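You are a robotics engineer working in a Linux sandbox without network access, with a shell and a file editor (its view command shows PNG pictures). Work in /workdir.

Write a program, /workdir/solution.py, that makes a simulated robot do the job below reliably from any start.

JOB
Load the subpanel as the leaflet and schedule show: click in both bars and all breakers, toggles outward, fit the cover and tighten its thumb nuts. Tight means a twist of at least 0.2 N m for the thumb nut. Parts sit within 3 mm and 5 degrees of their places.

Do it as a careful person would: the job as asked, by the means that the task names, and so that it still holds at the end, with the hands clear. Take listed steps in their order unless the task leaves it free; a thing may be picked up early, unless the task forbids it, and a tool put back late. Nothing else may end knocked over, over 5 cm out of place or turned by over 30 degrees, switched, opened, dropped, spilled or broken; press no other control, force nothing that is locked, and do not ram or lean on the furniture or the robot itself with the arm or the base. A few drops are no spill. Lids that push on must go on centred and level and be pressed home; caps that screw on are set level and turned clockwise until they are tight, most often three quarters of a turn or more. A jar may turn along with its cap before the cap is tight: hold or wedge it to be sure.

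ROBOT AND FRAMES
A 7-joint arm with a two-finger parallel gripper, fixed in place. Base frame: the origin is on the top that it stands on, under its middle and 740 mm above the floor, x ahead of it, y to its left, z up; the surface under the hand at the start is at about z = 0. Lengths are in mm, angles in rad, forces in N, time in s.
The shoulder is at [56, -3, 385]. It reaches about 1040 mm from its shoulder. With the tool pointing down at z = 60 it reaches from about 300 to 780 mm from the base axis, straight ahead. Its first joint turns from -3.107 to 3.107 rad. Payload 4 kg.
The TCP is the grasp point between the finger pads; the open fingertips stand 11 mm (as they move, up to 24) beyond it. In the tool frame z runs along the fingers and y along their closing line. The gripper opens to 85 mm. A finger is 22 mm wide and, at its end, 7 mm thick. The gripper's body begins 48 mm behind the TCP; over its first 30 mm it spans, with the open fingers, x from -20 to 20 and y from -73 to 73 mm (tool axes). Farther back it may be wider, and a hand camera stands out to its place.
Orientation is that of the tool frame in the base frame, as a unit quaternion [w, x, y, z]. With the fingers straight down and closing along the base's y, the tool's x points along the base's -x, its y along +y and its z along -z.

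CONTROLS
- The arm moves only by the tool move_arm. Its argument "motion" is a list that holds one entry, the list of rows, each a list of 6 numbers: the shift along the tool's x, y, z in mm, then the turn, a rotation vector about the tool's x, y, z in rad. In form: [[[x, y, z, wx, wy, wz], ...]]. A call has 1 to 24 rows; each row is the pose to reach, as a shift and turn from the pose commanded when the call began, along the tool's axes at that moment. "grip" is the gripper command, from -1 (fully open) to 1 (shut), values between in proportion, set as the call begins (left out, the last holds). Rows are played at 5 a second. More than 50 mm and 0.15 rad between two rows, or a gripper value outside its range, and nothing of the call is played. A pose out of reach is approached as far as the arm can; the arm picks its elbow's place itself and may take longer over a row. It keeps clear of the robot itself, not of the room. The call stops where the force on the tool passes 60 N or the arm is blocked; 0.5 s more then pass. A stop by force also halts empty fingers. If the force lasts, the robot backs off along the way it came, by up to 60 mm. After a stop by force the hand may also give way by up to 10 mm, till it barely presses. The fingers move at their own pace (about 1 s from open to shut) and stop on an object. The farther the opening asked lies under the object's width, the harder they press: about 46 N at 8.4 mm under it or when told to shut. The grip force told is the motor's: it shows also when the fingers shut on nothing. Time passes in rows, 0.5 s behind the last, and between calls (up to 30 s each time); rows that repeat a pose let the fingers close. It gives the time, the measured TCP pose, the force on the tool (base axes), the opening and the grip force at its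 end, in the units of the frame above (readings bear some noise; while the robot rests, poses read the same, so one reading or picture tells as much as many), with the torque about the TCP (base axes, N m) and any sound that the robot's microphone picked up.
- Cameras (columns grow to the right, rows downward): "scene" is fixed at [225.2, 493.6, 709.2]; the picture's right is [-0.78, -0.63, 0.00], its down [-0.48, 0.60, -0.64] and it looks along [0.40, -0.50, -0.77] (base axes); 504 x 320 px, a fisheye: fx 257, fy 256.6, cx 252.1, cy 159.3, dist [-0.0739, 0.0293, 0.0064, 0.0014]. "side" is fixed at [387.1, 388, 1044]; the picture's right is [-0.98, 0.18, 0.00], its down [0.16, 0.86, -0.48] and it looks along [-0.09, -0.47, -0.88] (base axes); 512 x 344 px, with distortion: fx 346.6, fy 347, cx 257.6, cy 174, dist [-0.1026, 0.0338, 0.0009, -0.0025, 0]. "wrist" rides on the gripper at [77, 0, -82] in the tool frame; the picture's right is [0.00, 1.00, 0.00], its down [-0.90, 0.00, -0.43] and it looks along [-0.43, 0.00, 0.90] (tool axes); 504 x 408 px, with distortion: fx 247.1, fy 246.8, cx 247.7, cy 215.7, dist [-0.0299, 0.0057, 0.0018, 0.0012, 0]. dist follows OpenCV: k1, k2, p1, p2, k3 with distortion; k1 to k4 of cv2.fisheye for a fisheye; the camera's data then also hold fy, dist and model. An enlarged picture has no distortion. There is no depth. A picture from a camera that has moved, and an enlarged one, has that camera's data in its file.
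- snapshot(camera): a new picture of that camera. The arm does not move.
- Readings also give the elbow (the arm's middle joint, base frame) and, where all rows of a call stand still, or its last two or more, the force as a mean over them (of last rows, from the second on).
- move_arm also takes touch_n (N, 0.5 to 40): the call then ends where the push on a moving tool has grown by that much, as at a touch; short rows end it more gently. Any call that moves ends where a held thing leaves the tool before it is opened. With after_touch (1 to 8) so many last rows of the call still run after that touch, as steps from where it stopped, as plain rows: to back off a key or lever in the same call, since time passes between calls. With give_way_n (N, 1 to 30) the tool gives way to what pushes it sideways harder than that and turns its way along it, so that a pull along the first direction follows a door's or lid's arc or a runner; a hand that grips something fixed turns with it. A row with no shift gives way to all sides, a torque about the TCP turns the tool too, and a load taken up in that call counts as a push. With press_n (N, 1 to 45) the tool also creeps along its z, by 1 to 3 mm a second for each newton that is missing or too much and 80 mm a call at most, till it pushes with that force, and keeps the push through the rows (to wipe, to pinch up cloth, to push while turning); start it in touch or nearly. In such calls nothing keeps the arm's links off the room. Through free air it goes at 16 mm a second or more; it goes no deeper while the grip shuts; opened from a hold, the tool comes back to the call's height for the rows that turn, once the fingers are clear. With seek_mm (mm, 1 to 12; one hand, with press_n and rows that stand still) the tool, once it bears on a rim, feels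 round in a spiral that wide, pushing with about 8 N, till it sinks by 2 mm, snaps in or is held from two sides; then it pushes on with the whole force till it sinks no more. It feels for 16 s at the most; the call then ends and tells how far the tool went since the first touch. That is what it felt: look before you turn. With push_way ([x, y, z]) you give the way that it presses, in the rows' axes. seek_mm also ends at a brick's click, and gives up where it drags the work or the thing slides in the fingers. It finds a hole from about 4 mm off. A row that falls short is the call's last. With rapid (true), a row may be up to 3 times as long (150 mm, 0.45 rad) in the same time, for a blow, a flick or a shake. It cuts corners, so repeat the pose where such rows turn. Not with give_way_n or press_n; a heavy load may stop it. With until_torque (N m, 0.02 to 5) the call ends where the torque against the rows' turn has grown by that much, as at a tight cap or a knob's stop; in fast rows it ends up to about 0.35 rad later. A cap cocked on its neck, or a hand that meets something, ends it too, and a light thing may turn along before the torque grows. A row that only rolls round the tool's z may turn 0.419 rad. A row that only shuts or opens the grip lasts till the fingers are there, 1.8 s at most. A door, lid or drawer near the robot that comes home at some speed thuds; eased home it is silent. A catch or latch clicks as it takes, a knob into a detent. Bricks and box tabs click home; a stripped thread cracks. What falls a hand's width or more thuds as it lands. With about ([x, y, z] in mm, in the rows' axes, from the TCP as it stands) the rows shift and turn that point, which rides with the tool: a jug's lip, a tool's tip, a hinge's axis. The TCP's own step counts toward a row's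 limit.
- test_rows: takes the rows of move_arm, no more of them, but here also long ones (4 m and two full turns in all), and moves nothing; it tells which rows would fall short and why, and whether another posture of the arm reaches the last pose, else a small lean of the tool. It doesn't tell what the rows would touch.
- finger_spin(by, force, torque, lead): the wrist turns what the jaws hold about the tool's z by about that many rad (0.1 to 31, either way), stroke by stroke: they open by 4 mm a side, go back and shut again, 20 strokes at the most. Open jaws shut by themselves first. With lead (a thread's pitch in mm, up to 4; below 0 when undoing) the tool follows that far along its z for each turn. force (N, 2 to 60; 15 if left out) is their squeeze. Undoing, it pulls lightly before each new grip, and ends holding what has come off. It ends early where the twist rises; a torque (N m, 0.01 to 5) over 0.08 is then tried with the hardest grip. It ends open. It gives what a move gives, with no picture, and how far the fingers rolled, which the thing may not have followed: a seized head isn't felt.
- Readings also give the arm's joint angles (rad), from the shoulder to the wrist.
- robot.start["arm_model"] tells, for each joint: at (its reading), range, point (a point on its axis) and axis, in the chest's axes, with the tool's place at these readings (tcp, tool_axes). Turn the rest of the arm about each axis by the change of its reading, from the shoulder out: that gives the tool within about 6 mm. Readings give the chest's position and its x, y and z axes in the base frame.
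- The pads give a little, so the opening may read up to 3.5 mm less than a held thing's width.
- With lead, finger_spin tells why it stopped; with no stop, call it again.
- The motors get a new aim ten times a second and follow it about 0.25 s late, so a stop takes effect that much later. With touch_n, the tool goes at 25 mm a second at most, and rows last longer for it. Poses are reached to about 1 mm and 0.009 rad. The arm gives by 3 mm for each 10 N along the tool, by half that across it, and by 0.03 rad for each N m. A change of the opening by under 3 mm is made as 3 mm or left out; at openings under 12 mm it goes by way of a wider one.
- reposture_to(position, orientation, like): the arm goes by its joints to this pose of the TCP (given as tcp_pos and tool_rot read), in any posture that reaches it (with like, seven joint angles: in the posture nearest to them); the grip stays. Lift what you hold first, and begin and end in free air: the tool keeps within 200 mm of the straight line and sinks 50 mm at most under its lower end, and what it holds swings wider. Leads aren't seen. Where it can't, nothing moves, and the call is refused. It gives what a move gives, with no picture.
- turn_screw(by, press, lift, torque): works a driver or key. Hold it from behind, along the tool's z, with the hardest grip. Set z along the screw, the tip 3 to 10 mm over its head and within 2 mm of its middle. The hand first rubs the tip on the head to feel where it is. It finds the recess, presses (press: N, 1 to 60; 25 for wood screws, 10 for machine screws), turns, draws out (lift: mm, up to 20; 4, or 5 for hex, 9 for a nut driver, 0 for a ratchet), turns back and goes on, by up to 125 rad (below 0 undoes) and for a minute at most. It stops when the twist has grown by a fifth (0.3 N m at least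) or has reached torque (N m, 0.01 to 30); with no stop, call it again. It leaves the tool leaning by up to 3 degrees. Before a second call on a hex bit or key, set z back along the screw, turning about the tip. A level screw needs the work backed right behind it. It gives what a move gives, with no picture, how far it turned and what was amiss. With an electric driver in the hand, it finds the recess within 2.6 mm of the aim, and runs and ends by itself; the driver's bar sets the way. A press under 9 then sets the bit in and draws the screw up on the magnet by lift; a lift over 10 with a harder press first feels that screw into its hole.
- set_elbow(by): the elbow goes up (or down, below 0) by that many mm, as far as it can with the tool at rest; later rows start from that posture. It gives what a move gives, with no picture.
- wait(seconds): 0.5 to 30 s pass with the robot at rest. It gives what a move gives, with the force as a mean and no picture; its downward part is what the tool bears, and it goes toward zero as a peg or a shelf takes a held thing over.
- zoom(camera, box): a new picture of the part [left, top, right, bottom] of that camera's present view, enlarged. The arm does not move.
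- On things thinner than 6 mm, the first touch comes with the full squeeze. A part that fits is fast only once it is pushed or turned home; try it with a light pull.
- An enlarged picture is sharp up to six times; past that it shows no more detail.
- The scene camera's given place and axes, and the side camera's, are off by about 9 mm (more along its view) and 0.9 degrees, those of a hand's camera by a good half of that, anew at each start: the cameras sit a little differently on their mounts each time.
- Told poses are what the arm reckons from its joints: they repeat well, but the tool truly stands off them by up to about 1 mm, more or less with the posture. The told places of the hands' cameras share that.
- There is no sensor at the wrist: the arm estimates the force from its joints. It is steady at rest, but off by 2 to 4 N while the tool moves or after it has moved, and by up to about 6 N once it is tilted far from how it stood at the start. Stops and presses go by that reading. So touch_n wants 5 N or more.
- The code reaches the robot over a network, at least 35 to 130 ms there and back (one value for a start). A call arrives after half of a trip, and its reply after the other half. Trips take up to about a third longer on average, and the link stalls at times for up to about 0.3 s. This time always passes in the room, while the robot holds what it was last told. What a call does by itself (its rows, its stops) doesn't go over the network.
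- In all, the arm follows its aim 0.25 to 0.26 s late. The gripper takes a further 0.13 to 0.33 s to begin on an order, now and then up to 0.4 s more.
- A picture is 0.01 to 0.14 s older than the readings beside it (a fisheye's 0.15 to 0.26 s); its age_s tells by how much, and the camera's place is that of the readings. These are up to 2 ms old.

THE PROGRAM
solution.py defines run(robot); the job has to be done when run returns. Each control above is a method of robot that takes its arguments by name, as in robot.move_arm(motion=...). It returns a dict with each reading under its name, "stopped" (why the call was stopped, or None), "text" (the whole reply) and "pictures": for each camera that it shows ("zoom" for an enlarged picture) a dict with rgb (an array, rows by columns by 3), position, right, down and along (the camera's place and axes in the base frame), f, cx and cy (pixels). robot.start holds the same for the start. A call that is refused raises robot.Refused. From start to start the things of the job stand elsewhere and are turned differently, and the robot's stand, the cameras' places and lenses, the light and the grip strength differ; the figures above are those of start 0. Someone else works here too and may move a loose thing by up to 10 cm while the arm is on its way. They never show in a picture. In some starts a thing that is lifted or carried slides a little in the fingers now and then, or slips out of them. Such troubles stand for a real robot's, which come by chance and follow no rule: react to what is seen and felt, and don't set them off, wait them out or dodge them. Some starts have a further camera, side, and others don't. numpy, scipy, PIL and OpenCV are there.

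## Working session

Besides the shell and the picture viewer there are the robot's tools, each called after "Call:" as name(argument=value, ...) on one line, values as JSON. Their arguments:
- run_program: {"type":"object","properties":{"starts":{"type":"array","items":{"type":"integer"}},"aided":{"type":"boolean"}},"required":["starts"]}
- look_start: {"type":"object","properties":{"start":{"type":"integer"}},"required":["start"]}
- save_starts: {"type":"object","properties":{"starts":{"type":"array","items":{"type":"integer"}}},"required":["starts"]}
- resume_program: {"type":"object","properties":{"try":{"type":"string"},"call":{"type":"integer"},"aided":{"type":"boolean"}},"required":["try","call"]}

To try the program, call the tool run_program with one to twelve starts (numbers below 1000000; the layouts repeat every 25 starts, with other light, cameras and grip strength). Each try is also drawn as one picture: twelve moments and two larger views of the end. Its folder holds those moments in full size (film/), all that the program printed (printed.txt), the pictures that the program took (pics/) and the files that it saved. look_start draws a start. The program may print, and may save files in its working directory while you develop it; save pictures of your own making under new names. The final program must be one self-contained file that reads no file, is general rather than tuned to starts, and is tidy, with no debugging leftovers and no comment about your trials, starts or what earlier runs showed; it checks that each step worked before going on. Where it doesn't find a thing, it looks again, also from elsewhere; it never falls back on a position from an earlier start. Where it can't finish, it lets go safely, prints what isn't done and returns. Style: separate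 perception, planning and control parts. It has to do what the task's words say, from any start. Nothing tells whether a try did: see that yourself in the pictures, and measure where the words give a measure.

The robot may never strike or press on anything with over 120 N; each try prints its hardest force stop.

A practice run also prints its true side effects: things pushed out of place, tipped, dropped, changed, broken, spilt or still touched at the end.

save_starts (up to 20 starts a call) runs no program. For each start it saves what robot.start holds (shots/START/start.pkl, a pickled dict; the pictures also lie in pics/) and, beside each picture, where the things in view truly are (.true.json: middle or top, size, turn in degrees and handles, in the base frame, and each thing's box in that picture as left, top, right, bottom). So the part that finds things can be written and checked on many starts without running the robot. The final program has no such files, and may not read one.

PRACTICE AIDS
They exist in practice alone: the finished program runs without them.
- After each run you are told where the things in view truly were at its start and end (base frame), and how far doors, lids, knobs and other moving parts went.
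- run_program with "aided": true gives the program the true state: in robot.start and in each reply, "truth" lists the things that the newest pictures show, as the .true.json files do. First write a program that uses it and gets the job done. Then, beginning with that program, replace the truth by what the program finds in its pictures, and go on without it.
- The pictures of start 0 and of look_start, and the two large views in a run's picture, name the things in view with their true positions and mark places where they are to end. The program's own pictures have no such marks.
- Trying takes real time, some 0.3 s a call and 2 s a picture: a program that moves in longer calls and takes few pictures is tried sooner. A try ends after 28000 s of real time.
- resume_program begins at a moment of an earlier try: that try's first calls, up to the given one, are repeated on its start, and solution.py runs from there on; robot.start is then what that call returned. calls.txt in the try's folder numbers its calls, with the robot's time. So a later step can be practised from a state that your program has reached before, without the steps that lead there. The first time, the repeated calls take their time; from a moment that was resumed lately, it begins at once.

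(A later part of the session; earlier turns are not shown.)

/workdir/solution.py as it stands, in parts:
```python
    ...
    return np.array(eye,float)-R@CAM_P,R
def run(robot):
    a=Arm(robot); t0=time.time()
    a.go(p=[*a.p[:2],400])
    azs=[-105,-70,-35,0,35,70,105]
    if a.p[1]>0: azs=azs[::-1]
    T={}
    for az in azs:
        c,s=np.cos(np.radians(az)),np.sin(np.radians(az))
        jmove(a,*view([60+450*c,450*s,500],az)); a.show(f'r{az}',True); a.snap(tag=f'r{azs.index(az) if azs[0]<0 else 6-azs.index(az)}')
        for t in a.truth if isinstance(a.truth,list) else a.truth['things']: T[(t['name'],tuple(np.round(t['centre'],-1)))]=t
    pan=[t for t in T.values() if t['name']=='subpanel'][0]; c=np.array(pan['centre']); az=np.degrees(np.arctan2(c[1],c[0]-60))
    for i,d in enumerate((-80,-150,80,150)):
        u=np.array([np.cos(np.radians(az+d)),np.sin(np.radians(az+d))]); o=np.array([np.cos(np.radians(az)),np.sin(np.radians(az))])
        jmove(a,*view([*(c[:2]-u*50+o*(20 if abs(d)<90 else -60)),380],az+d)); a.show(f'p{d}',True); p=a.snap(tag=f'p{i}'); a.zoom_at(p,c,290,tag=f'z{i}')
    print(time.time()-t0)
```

Call:
run_program(starts=[0,4,13], aided=true)

```text
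start 0: the program ran to its end; ended at 40 s after 29 calls; force stops 0; side effects: none; picture: runs/014_start0/film.png
truly, at the start (base frame, mm): subpanel middle [189.0, -269.0, 42.0], turned -134.0 degrees; panel cover middle [-114.0, -476.0, 9.0], turned -161.0 degrees; neutral bar middle [151.0, -709.0, 7.0], turned -55.0 degrees; ground bar middle [150.0, -606.0, 9.0], turned -62.0 degrees; dryer breaker middle [521.0, -146.0, 25.0], turned -44.0 degrees; fifteen amp breaker middle [222.0, 45.0, 12.0], turned -141.0 degrees; ground fault breaker middle [167.0, -35.0, 34.0], turned -137.0 degrees; fifteen amp breaker middle [666.0, -42.0, 12.0], turned -61.0 degrees; fifteen amp breaker middle [456.0, -41.0, 12.0], turned 80.0 degrees; ground fault breaker middle [439.0, -201.0, 12.0], turned -20.0 degrees; twenty amp breaker middle [518.0, 168.0, 12.0], turned 100.0 degrees; arc fault breaker middle [592.0, 98.0, 12.0], turned 166.0 degrees; twenty amp breaker middle [414.0, 47.0, 12.0], turned -48.0 degrees; range breaker middle [551.0, 1.0, 25.0], turned -46.0 degrees; arc fault breaker middle [217.0, 169.0, 12.0], turned -138.0 degrees; twenty amp breaker middle [326.0, -86.0, 12.0], turned 126.0 degrees
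truly, at the end (base frame, mm): subpanel middle [189.0, -269.0, 42.0], turned -134.0 degrees; panel cover middle [-114.0, -476.0, 9.0], turned -161.0 degrees; neutral bar middle [151.0, -709.0, 7.0], turned -55.0 degrees; ground bar middle [150.0, -606.0, 9.0], turned -62.0 degrees; dryer breaker middle [521.0, -146.0, 25.0], turned -44.0 degrees; fifteen amp breaker middle [222.0, 45.0, 12.0], turned -141.0 degrees; ground fault breaker middle [167.0, -35.0, 34.0], turned -137.0 degrees; fifteen amp breaker middle [666.0, -42.0, 12.0], turned -61.0 degrees; fifteen amp breaker middle [456.0, -41.0, 12.0], turned 80.0 degrees; ground fault breaker middle [439.0, -201.0, 12.0], turned -20.0 degrees; twenty amp breaker middle [518.0, 168.0, 12.0], turned 100.0 degrees; arc fault breaker middle [592.0, 98.0, 12.0], turned 166.0 degrees; twenty amp breaker middle [414.0, 47.0, 12.0], turned -48.0 degrees; range breaker middle [551.0, 1.0, 25.0], turned -46.0 degrees; arc fault breaker middle [217.0, 169.0, 12.0], turned -138.0 degrees; twenty amp breaker middle [326.0, -86.0, 12.0], turned 126.0 degrees
want [-1.83 -0.01  0.    2.02  0.    0.69 -0.  ] n 11
[r-105] t=4.0 p=-48.0 -401.3 393.6 e=-0.3 0.5 0.8 re=-0.1 0.1 0.1 F=1.5 0.3 -0.1 T=0.06 0.16 -0.14 op=85.2 gf=0.1 -1.66 -0.01 0.18 2.02 0.00 0.69 0.01
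want [-1.22 -0.01  0.    2.02  0.    0.69 -0.  ] n 6
[r-70] t=6.5 p=201.3 -391.5 392.8 e=-1.0 -0.6 0.0 re=0.2 0.1 -0.0 F=-0.7 1.2 -1.3 T=-0.25 -0.08 -0.02 op=85.2 gf=0.1 -1.30 -0.00 -0.07 2.01 -0.01 0.69 0.01
want [-0.61 -0.01  0.    2.02 -0.    0.69  0.  ] n 6
[r-35] t=8.5 p=400.0 -238.1 393.1 e=-0.7 0.5 0.3 re=0.1 -0.0 -0.1 F=-0.9 -1.0 -0.3 T=0.09 -0.04 0.05 op=85.2 gf=0.0 -0.95 0.00 -0.33 2.00 -0.01 0.69 0.01
want [ 0.   -0.01  0.    2.02 -0.    0.69 -0.  ] n 6
[r0] t=11.3 p=475.6 -0.9 393.3 e=-0.3 -0.9 0.5 re=-0.0 -0.1 0.1 F=0.3 -0.4 -0.7 T=0.08 0.10 0.28 op=85.2 gf=0.1 -0.60 0.01 -0.59 2.00 0.00 0.68 0.01
want [ 0.61 -0.01  0.    2.02  0.    0.69 -0.  ] n 6
[r35] t=13.3 p=399.7 238.2 393.1 e=-1.0 -0.4 0.3 re=-0.1 0.2 -0.1 F=0.6 -0.3 -1.2 T=0.00 0.04 0.13 op=85.2 gf=0.0 -0.25 0.02 -0.86 1.99 0.02 0.69 -0.01
want [ 1.22 -0.01  0.    2.02 -0.    0.69  0.  ] n 6
[r70] t=15.9 p=202.8 390.7 393.2 e=0.5 -0.2 0.4 re=-0.2 -0.2 0.2 F=0.3 -0.3 -1.3 T=0.13 -0.16 0.13 op=85.2 gf=0.0 0.12 0.05 -1.12 1.99 0.08 0.69 -0.05
want [ 1.83 -0.01  0.    2.02 -0.    0.69  0.  ] n 6
[r105] t=17.9 p=-47.2 401.7 392.7 e=0.5 -0.1 -0.1 re=-0.1 -0.2 -0.0 F=2.5 0.5 -2.0 T=0.04 0.26 0.23 op=85.2 gf=0.1 0.53 0.10 -1.37 1.99 0.19 0.69 -0.16
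want [-0.47  0.34  0.    2.06  0.47  1.02 -2.35] n 33
[p-80] t=26.4 p=265.3 -237.3 273.2 e=-0.7 0.8 0.4 re=0.2 -0.0 0.0 F=1.0 0.0 -0.4 T=0.08 0.08 -0.07 op=85.2 gf=0.1 -0.29 0.34 0.24 2.06 0.39 0.99 -2.25
want [-0.87  0.5   0.    1.78  0.12  1.3  -2.93] n 10
[p-150] t=29.1 p=231.8 -262.1 272.7 e=-0.6 0.3 -0.1 re=0.2 -0.1 -0.2 F=1.9 -0.2 -1.9 T=0.11 0.26 0.14 op=85.2 gf=0.1 -0.56 0.52 0.47 1.79 -0.06 1.30 -2.69
want [-1.78  0.34  0.    2.06 -0.47  1.02  2.35] n 32
[p80] t=36.8 p=116.1 -308.7 273.5 e=-0.6 1.0 0.7 re=-0.2 0.1 0.1 F=1.3 0.5 -1.2 T=0.10 0.13 0.02 op=85.2 gf=0.0 -2.26 0.41 -0.63 2.04 -0.22 0.93 2.08
want [-1.37  0.5   0.    1.78 -0.12  1.3   2.93] n 10
[p150] t=39.5 p=156.5 -298.3 273.1 e=-0.1 0.4 0.3 re=0.1 0.1 0.1 F=2.1 -0.3 -1.9 T=0.18 0.08 0.15 op=85.2 gf=0.0 -1.89 0.65 -0.81 1.75 0.23 1.33 2.50
41.777982234954834

start 4: the program ran to its end; ended at 42 s after 29 calls; force stops 0; side effects: none; picture: runs/014_start4/film.png
truly, at the start (base frame, mm): subpanel middle [310.0, 250.0, 42.0], turned -90.0 degrees; panel cover middle [291.0, -103.0, 9.0], turned -89.0 degrees; neutral bar middle [496.0, -66.0, 7.0], turned 47.0 degrees; ground bar middle [526.0, -211.0, 7.0], turned 130.0 degrees; dryer breaker middle [209.0, 709.0, 25.0], turned -150.0 degrees; fifteen amp breaker middle [188.0, 618.0, 12.0], turned -156.0 degrees; ground fault breaker middle [270.0, 461.0, 12.0], turned 95.0 degrees; fifteen amp breaker middle [393.0, 721.0, 12.0], turned -60.0 degrees; fifteen amp breaker middle [316.0, 578.0, 12.0], turned -119.0 degrees; ground fault breaker middle [482.0, 242.0, 12.0], turned -68.0 degrees; twenty amp breaker middle [161.0, 501.0, 12.0], turned 146.0 degrees; arc fault breaker middle [472.0, 442.0, 12.0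], turned -153.0 degrees; twenty amp breaker middle [490.0, 669.0, 12.0], turned -41.0 degrees; range breaker middle [494.0, 778.0, 25.0], turned -165.0 degrees; arc fault breaker middle [79.0, 377.0, 12.0], turned 54.0 degrees; twenty amp breaker middle [430.0, 551.0, 12.0], turned 14.0 degrees
truly, at the end (base frame, mm): subpanel middle [310.0, 250.0, 42.0], turned -90.0 degrees; panel cover middle [291.0, -103.0, 9.0], turned -89.0 degrees; neutral bar middle [496.0, -66.0, 7.0], turned 47.0 degrees; ground bar middle [526.0, -211.0, 7.0], turned 130.0 degrees; dryer breaker middle [209.0, 709.0, 25.0], turned -150.0 degrees; fifteen amp breaker middle [188.0, 618.0, 12.0], turned -156.0 degrees; ground fault breaker middle [270.0, 461.0, 12.0], turned 95.0 degrees; fifteen amp breaker middle [393.0, 721.0, 12.0], turned -60.0 degrees; fifteen amp breaker middle [316.0, 578.0, 12.0], turned -119.0 degrees; ground fault breaker middle [482.0, 242.0, 12.0], turned -68.0 degrees; twenty amp breaker middle [161.0, 501.0, 12.0], turned 146.0 degrees; arc fault breaker middle [472.0, 442.0, 12.0], turned -153.0 degrees; twenty amp breaker middle [490.0, 669.0, 12.0], turned -41.0 degrees; range breaker middle [494.0, 778.0, 25.0], turned -165.0 degrees; arc fault breaker middle [79.0, 377.0, 12.0], turned 54.0 degrees; twenty amp breaker middle [430.0, 551.0, 12.0], turned 14.0 degrees
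want [ 1.83 -0.01  0.    2.02 -0.    0.69  0.  ] n 15
[r105] t=5.0 p=-48.2 401.1 392.6 e=-0.5 -0.7 -0.2 re=0.1 -0.1 -0.1 F=0.6 3.2 -0.4 T=-0.34 0.10 0.15 op=85.3 gf=0.1 1.02 0.02 -0.81 2.00 0.02 0.68 -0.02
want [ 1.22 -0.01  0.    2.02 -0.    0.69  0.  ] n 6
[r70] t=7.8 p=201.7 391.3 392.8 e=-0.6 0.4 0.0 re=-0.1 0.2 0.3 F=0.8 -0.9 -1.7 T=0.26 0.27 0.07 op=85.3 gf=0.0 0.70 0.01 -0.52 2.00 -0.01 0.69 0.02
want [ 0.61 -0.01  0.    2.02  0.    0.69 -0.  ] n 6
[r35] t=9.8 p=400.3 238.0 392.9 e=-0.4 -0.6 0.1 re=0.2 0.2 0.0 F=0.9 1.3 -0.1 T=-0.14 0.13 -0.11 op=85.3 gf=0.1 0.39 0.00 -0.21 2.01 -0.02 0.69 0.02
want [ 0.   -0.01  0.    2.02 -0.    0.69 -0.  ] n 6
[r0] t=11.8 p=475.1 -0.1 392.8 e=-0.8 -0.1 0.0 re=0.3 0.2 0.2 F=1.2 2.5 -1.9 T=-0.21 0.04 -0.07 op=85.3 gf=0.1 0.07 -0.01 0.09 2.02 -0.02 0.69 0.02
want [-0.61 -0.01  0.    2.02 -0.    0.69  0.  ] n 6
[r-35] t=14.6 p=401.8 -237.9 393.2 e=1.1 0.7 0.4 re=-0.2 -0.0 0.2 F=-1.6 0.7 -0.7 T=-0.09 -0.25 0.25 op=85.3 gf=0.2 -0.23 -0.02 0.38 2.02 0.01 0.68 -0.01
want [-1.22 -0.01  0.    2.02  0.    0.69 -0.  ] n 6
[r-70] t=16.6 p=202.3 -390.3 393.4 e=0.0 0.6 0.6 re=0.2 -0.4 -0.0 F=1.7 -0.2 -1.5 T=-0.10 0.20 0.03 op=85.3 gf=0.1 -0.54 -0.03 0.68 2.03 0.02 0.69 -0.01
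want [-1.83 -0.01  0.    2.02  0.    0.69 -0.  ] n 6
[r-105] t=18.8 p=-46.5 -401.6 393.9 e=1.2 0.2 1.1 re=0.0 0.1 0.1 F=1.3 0.8 -0.1 T=-0.07 0.14 -0.02 op=85.3 gf=0.0 -0.84 -0.06 0.97 2.04 0.09 0.69 -0.07
want [ 1.35  0.42  0.    1.91  0.48  1.04 -2.26] n 25
[p-80] t=26.7 p=256.1 311.6 272.8 e=0.8 -0.8 0.0 re=0.1 0.1 -0.1 F=0.5 -0.7 0.2 T=0.01 0.17 -0.07 op=85.3 gf=0.0 1.25 0.42 -0.13 1.91 0.53 1.07 -2.30
want [ 1.01  0.6   0.    1.58  0.13  1.39 -2.89] n 10
[p-150] t=30.4 p=288.6 288.7 272.9 e=-0.7 -0.1 0.1 re=-0.1 0.0 0.1 F=-0.4 0.7 -0.2 T=-0.01 0.07 0.05 op=85.3 gf=0.1 1.09 0.60 0.12 1.59 0.08 1.38 -2.83
want [ 0.22  0.42  0.    1.91 -0.48  1.04  2.26] n 32
[p80] t=38.4 p=371.8 195.1 273.3 e=-0.6 -0.2 0.5 re=0.2 -0.0 0.1 F=1.4 2.2 -1.0 T=-0.39 0.23 0.25 op=85.3 gf=0.0 -0.56 0.81 -1.28 1.89 0.38 0.99 1.37
want [ 0.56  0.6   0.    1.58 -0.13  1.39  2.89] n 10
[p150] t=41.4 p=348.0 229.0 273.2 e=-0.8 -0.3 0.4 re=0.0 0.1 0.2 F=-0.5 1.7 -0.4 T=-0.21 -0.06 0.12 op=85.3 gf=0.1 -0.08 1.04 -1.36 1.56 0.63 1.61 2.07
44.03729772567749

start 13: the program ran to its end; ended at 39 s after 29 calls; force stops 0; side effects: none; picture: runs/014_start13/film.png
truly, at the start (base frame, mm): subpanel middle [310.0, 250.0, 42.0], turned -90.0 degrees; panel cover middle [270.0, -106.0, 9.0], turned -80.0 degrees; neutral bar middle [457.0, -52.0, 9.0], turned -15.0 degrees; ground bar middle [551.0, -191.0, 7.0], turned 67.0 degrees; dryer breaker middle [492.0, 504.0, 25.0], turned 88.0 degrees; fifteen amp breaker middle [339.0, 714.0, 12.0], turned 28.0 degrees; ground fault breaker middle [97.0, 398.0, 12.0], turned 85.0 degrees; fifteen amp breaker middle [281.0, 595.0, 12.0], turned 138.0 degrees; fifteen amp breaker middle [463.0, 685.0, 12.0], turned -26.0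 degrees; ground fault breaker middle [438.0, 598.0, 12.0], turned -177.0 degrees; twenty amp breaker middle [281.0, 499.0, 12.0], turned 111.0 degrees; arc fault breaker middle [123.0, 510.0, 12.0], turned 14.0 degrees; twenty amp breaker middle [71.0, 655.0, 12.0], turned -123.0 degrees; range breaker middle [206.0, 678.0, 25.0], turned -61.0 degrees; arc fault breaker middle [482.0, 404.0, 12.0], turned 74.0 degrees; twenty amp breaker middle [291.0, 427.0, 34.0], turned 180.0 degrees
truly, at the end (base frame, mm): subpanel middle [310.0, 250.0, 42.0], turned -90.0 degrees; panel cover middle [270.0, -106.0, 9.0], turned -80.0 degrees; neutral bar middle [457.0, -52.0, 9.0], turned -15.0 degrees; ground bar middle [551.0, -191.0, 7.0], turned 67.0 degrees; dryer breaker middle [492.0, 504.0, 25.0], turned 88.0 degrees; fifteen amp breaker middle [339.0, 714.0, 12.0], turned 28.0 degrees; ground fault breaker middle [97.0, 398.0, 12.0], turned 85.0 degrees; fifteen amp breaker middle [281.0, 595.0, 12.0], turned 138.0 degrees; fifteen amp breaker middle [463.0, 685.0, 12.0], turned -26.0 degrees; ground fault breaker middle [438.0, 598.0, 12.0], turned -177.0 degrees; twenty amp breaker middle [281.0, 499.0, 12.0], turned 111.0 degrees; arc fault breaker middle [123.0, 510.0, 12.0], turned 14.0 degrees; twenty amp breaker middle [71.0, 655.0, 12.0], turned -123.0 degrees; range breaker middle [206.0, 678.0, 25.0], turned -61.0 degrees; arc fault breaker middle [482.0, 404.0, 12.0], turned 74.0 degrees; twenty amp breaker middle [291.0, 427.0, 34.0], turned 180.0 degrees
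want [ 1.83 -0.01  0.    2.02 -0.    0.69  0.  ] n 11
[r105] t=4.7 p=-48.1 401.6 392.3 e=-0.4 -0.2 -0.5 re=0.1 0.3 -0.2 F=-0.8 1.2 -1.9 T=-0.01 0.04 0.06 op=85.1 gf=0.2 1.28 0.01 -0.55 2.00 -0.00 0.68 0.01
want [ 1.22 -0.01  0.    2.02 -0.    0.69  0.  ] n 6
[r70] t=7.3 p=201.6 390.9 393.2 e=-0.7 0.0 0.4 re=0.2 0.2 -0.1 F=-1.6 0.1 -0.7 T=0.03 -0.18 -0.03 op=85.1 gf=0.0 0.95 0.00 -0.27 2.01 -0.01 0.68 0.01
want [ 0.61 -0.01  0.    2.02  0.    0.69 -0.  ] n 6
[r35] t=9.2 p=400.5 237.7 392.2 e=-0.2 -0.9 -0.6 re=0.2 0.2 0.1 F=-1.4 -0.2 0.2 T=-0.01 0.11 -0.01 op=85.1 gf=0.1 0.62 -0.01 0.02 2.02 -0.01 0.68 0.02
want [ 0.   -0.01  0.    2.02 -0.    0.69 -0.  ] n 6
[r0] t=11.9 p=476.3 1.0 392.2 e=0.4 1.0 -0.6 re=-0.1 0.2 0.2 F=-0.7 -0.7 0.1 T=0.21 0.13 -0.01 op=85.1 gf=0.1 0.30 -0.01 0.30 2.02 0.00 0.69 0.01
want [-0.61 -0.01  0.    2.02 -0.    0.69  0.  ] n 6
[r-35] t=13.8 p=400.1 -238.4 391.6 e=-0.6 0.2 -1.2 re=-0.0 -0.1 0.2 F=0.7 -0.5 0.4 T=0.00 0.37 -0.03 op=85.1 gf=0.1 -0.03 -0.03 0.58 2.04 0.02 0.68 -0.00
want [-1.22 -0.01  0.    2.02  0.    0.69 -0.  ] n 6
[r-70] t=16.4 p=202.7 -390.9 392.0 e=0.4 -0.0 -0.8 re=0.1 0.3 -0.1 F=-0.7 -0.5 0.0 T=-0.09 -0.06 0.02 op=85.1 gf=0.1 -0.34 -0.04 0.86 2.04 0.06 0.69 -0.05
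want [-1.83 -0.01  0.    2.02  0.    0.69 -0.  ] n 6
[r-105] t=18.3 p=-47.4 -401.1 392.0 e=0.3 0.7 -0.8 re=-0.1 -0.1 -0.1 F=0.6 -1.0 0.0 T=0.03 0.08 -0.34 op=85.1 gf=0.0 -0.66 -0.08 1.14 2.05 0.12 0.68 -0.10
want [ 1.35  0.42  0.    1.91  0.48  1.04 -2.26] n 25
[p-80] t=24.8 p=254.7 312.6 272.1 e=-0.6 0.2 -0.7 re=-0.1 -0.1 -0.1 F=0.7 -1.0 -0.2 T=0.16 0.26 -0.02 op=85.1 gf=0.0 1.33 0.42 -0.03 1.91 0.49 1.05 -2.27
want [ 1.01  0.6   0.    1.58  0.13  1.39 -2.89] n 10
[p-150] t=28.3 p=288.8 288.8 272.3 e=-0.5 0.0 -0.5 re=-0.1 -0.0 0.1 F=-0.5 -1.1 -0.7 T=0.01 -0.05 -0.23 op=85.1 gf=0.1 1.14 0.60 0.21 1.59 0.04 1.38 -2.79
want [ 0.22  0.42  0.    1.91 -0.48  1.04  2.26] n 32
[p80] t=36.1 p=372.0 195.0 272.9 e=-0.4 -0.3 0.1 re=0.1 -0.1 0.3 F=-1.3 -0.5 -0.2 T=0.08 -0.07 -0.19 op=85.1 gf=0.1 -0.51 0.72 -1.15 1.89 0.25 0.96 1.51
want [ 0.56  0.6   0.    1.58 -0.13  1.39  2.89] n 10
[p150] t=38.9 p=348.2 229.2 272.5 e=-0.6 -0.1 -0.3 re=0.1 -0.2 -0.1 F=-0.5 -1.1 -1.4 T=-0.06 0.11 -0.23 op=85.1 gf=0.0 -0.07 0.97 -1.25 1.57 0.56 1.54 2.15
41.202221393585205
```

```bash
cd /workdir; ls -la --time-style=full-iso runs/*_start{0,4,13}/{r0,z3}.png; cat runs/*_start0/printed.txt
```

```text
-rw-r--r-- 1 agent agent 357858 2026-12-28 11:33:35.039671066 +0000 runs/014_start0/r0.png
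-rw-r--r-- 1 agent agent 358722 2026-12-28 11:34:13.271672679 +0000 runs/014_start0/z3.png
-rw-r--r-- 1 agent agent 331382 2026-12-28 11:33:50.475671717 +0000 runs/014_start13/r0.png
-rw-r--r-- 1 agent agent 324970 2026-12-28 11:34:12.467672645 +0000 runs/014_start13/z3.png
-rw-r--r-- 1 agent agent 334624 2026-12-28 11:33:52.199671790 +0000 runs/014_start4/r0.png
-rw-r--r-- 1 agent agent 315476 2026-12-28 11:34:15.771672784 +0000 runs/014_start4/z3.png
want [-1.83 -0.01  0.    2.02  0.    0.69 -0.  ] n 11
[r-105] t=4.0 p=-48.0 -401.3 393.6 e=-0.3 0.5 0.8 re=-0.1 0.1 0.1 F=1.5 0.3 -0.1 T=0.06 0.16 -0.14 op=85.2 gf=0.1 -1.66 -0.01 0.18 2.02 0.00 0.69 0.01
want [-1.22 -0.01  0.    2.02  0.    0.69 -0.  ] n 6
[r-70] t=6.5 p=201.3 -391.5 392.8 e=-1.0 -0.6 0.0 re=0.2 0.1 -0.0 F=-0.7 1.2 -1.3 T=-0.25 -0.08 -0.02 op=85.2 gf=0.1 -1.30 -0.00 -0.07 2.01 -0.01 0.69 0.01
want [-0.61 -0.01  0.    2.02 -0.    0.69  0.  ] n 6
[r-35] t=8.5 p=400.0 -238.1 393.1 e=-0.7 0.5 0.3 re=0.1 -0.0 -0.1 F=-0.9 -1.0 -0.3 T=0.09 -0.04 0.05 op=85.2 gf=0.0 -0.95 0.00 -0.33 2.00 -0.01 0.69 0.01
want [ 0.   -0.01  0.    2.02 -0.    0.69 -0.  ] n 6
[r0] t=11.3 p=475.6 -0.9 393.3 e=-0.3 -0.9 0.5 re=-0.0 -0.1 0.1 F=0.3 -0.4 -0.7 T=0.08 0.10 0.28 op=85.2 gf=0.1 -0.60 0.01 -0.59 2.00 0.00 0.68 0.01
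want [ 0.61 -0.01  0.    2.02  0.    0.69 -0.  ] n 6
[r35] t=13.3 p=399.7 238.2 393.1 e=-1.0 -0.4 0.3 re=-0.1 0.2 -0.1 F=0.6 -0.3 -1.2 T=0.00 0.04 0.13 op=85.2 gf=0.0 -0.25 0.02 -0.86 1.99 0.02 0.69 -0.01
want [ 1.22 -0.01  0.    2.02 -0.    0.69  0.  ] n 6
[r70] t=15.9 p=202.8 390.7 393.2 e=0.5 -0.2 0.4 re=-0.2 -0.2 0.2 F=0.3 -0.3 -1.3 T=0.13 -0.16 0.13 op=85.2 gf=0.0 0.12 0.05 -1.12 1.99 0.08 0.69 -0.05
want [ 1.83 -0.01  0.    2.02 -0.    0.69  0.  ] n 6
[r105] t=17.9 p=-47.2 401.7 392.7 e=0.5 -0.1 -0.1 re=-0.1 -0.2 -0.0 F=2.5 0.5 -2.0 T=0.04 0.26 0.23 op=85.2 gf=0.1 0.53 0.10 -1.37 1.99 0.19 0.69 -0.16
want [-0.47  0.34  0.    2.06  0.47  1.02 -2.35] n 33
[p-80] t=26.4 p=265.3 -237.3 273.2 e=-0.7 0.8 0.4 re=0.2 -0.0 0.0 F=1.0 0.0 -0.4 T=0.08 0.08 -0.07 op=85.2 gf=0.1 -0.29 0.34 0.24 2.06 0.39 0.99 -2.25
want [-0.87  0.5   0.    1.78  0.12  1.3  -2.93] n 10
[p-150] t=29.1 p=231.8 -262.1 272.7 e=-0.6 0.3 -0.1 re=0.2 -0.1 -0.2 F=1.9 -0.2 -1.9 T=0.11 0.26 0.14 op=85.2 gf=0.1 -0.56 0.52 0.47 1.79 -0.06 1.30 -2.69
want [-1.78  0.34  0.    2.06 -0.47  1.02  2.35] n 32
[p80] t=36.8 p=116.1 -308.7 273.5 e=-0.6 1.0 0.7 re=-0.2 0.1 0.1 F=1.3 0.5 -1.2 T=0.10 0.13 0.02 op=85.2 gf=0.0 -2.26 0.41 -0.63 2.04 -0.22 0.93 2.08
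want [-1.37  0.5   0.    1.78 -0.12  1.3   2.93] n 10
[p150] t=39.5 p=156.5 -298.3 273.1 e=-0.1 0.4 0.3 re=0.1 0.1 0.1 F=2.1 -0.3 -1.9 T=0.18 0.08 0.15 op=85.2 gf=0.0 -1.89 0.65 -0.81 1.75 0.23 1.33 2.50
41.777982234954834
```

```bash
cd /workdir; sed -i 's/^def run(robot):/def run(robot):\n    sys.stdout=open("log.txt","w",buffering=1)/' solution.py
```

```text
(no output)
```

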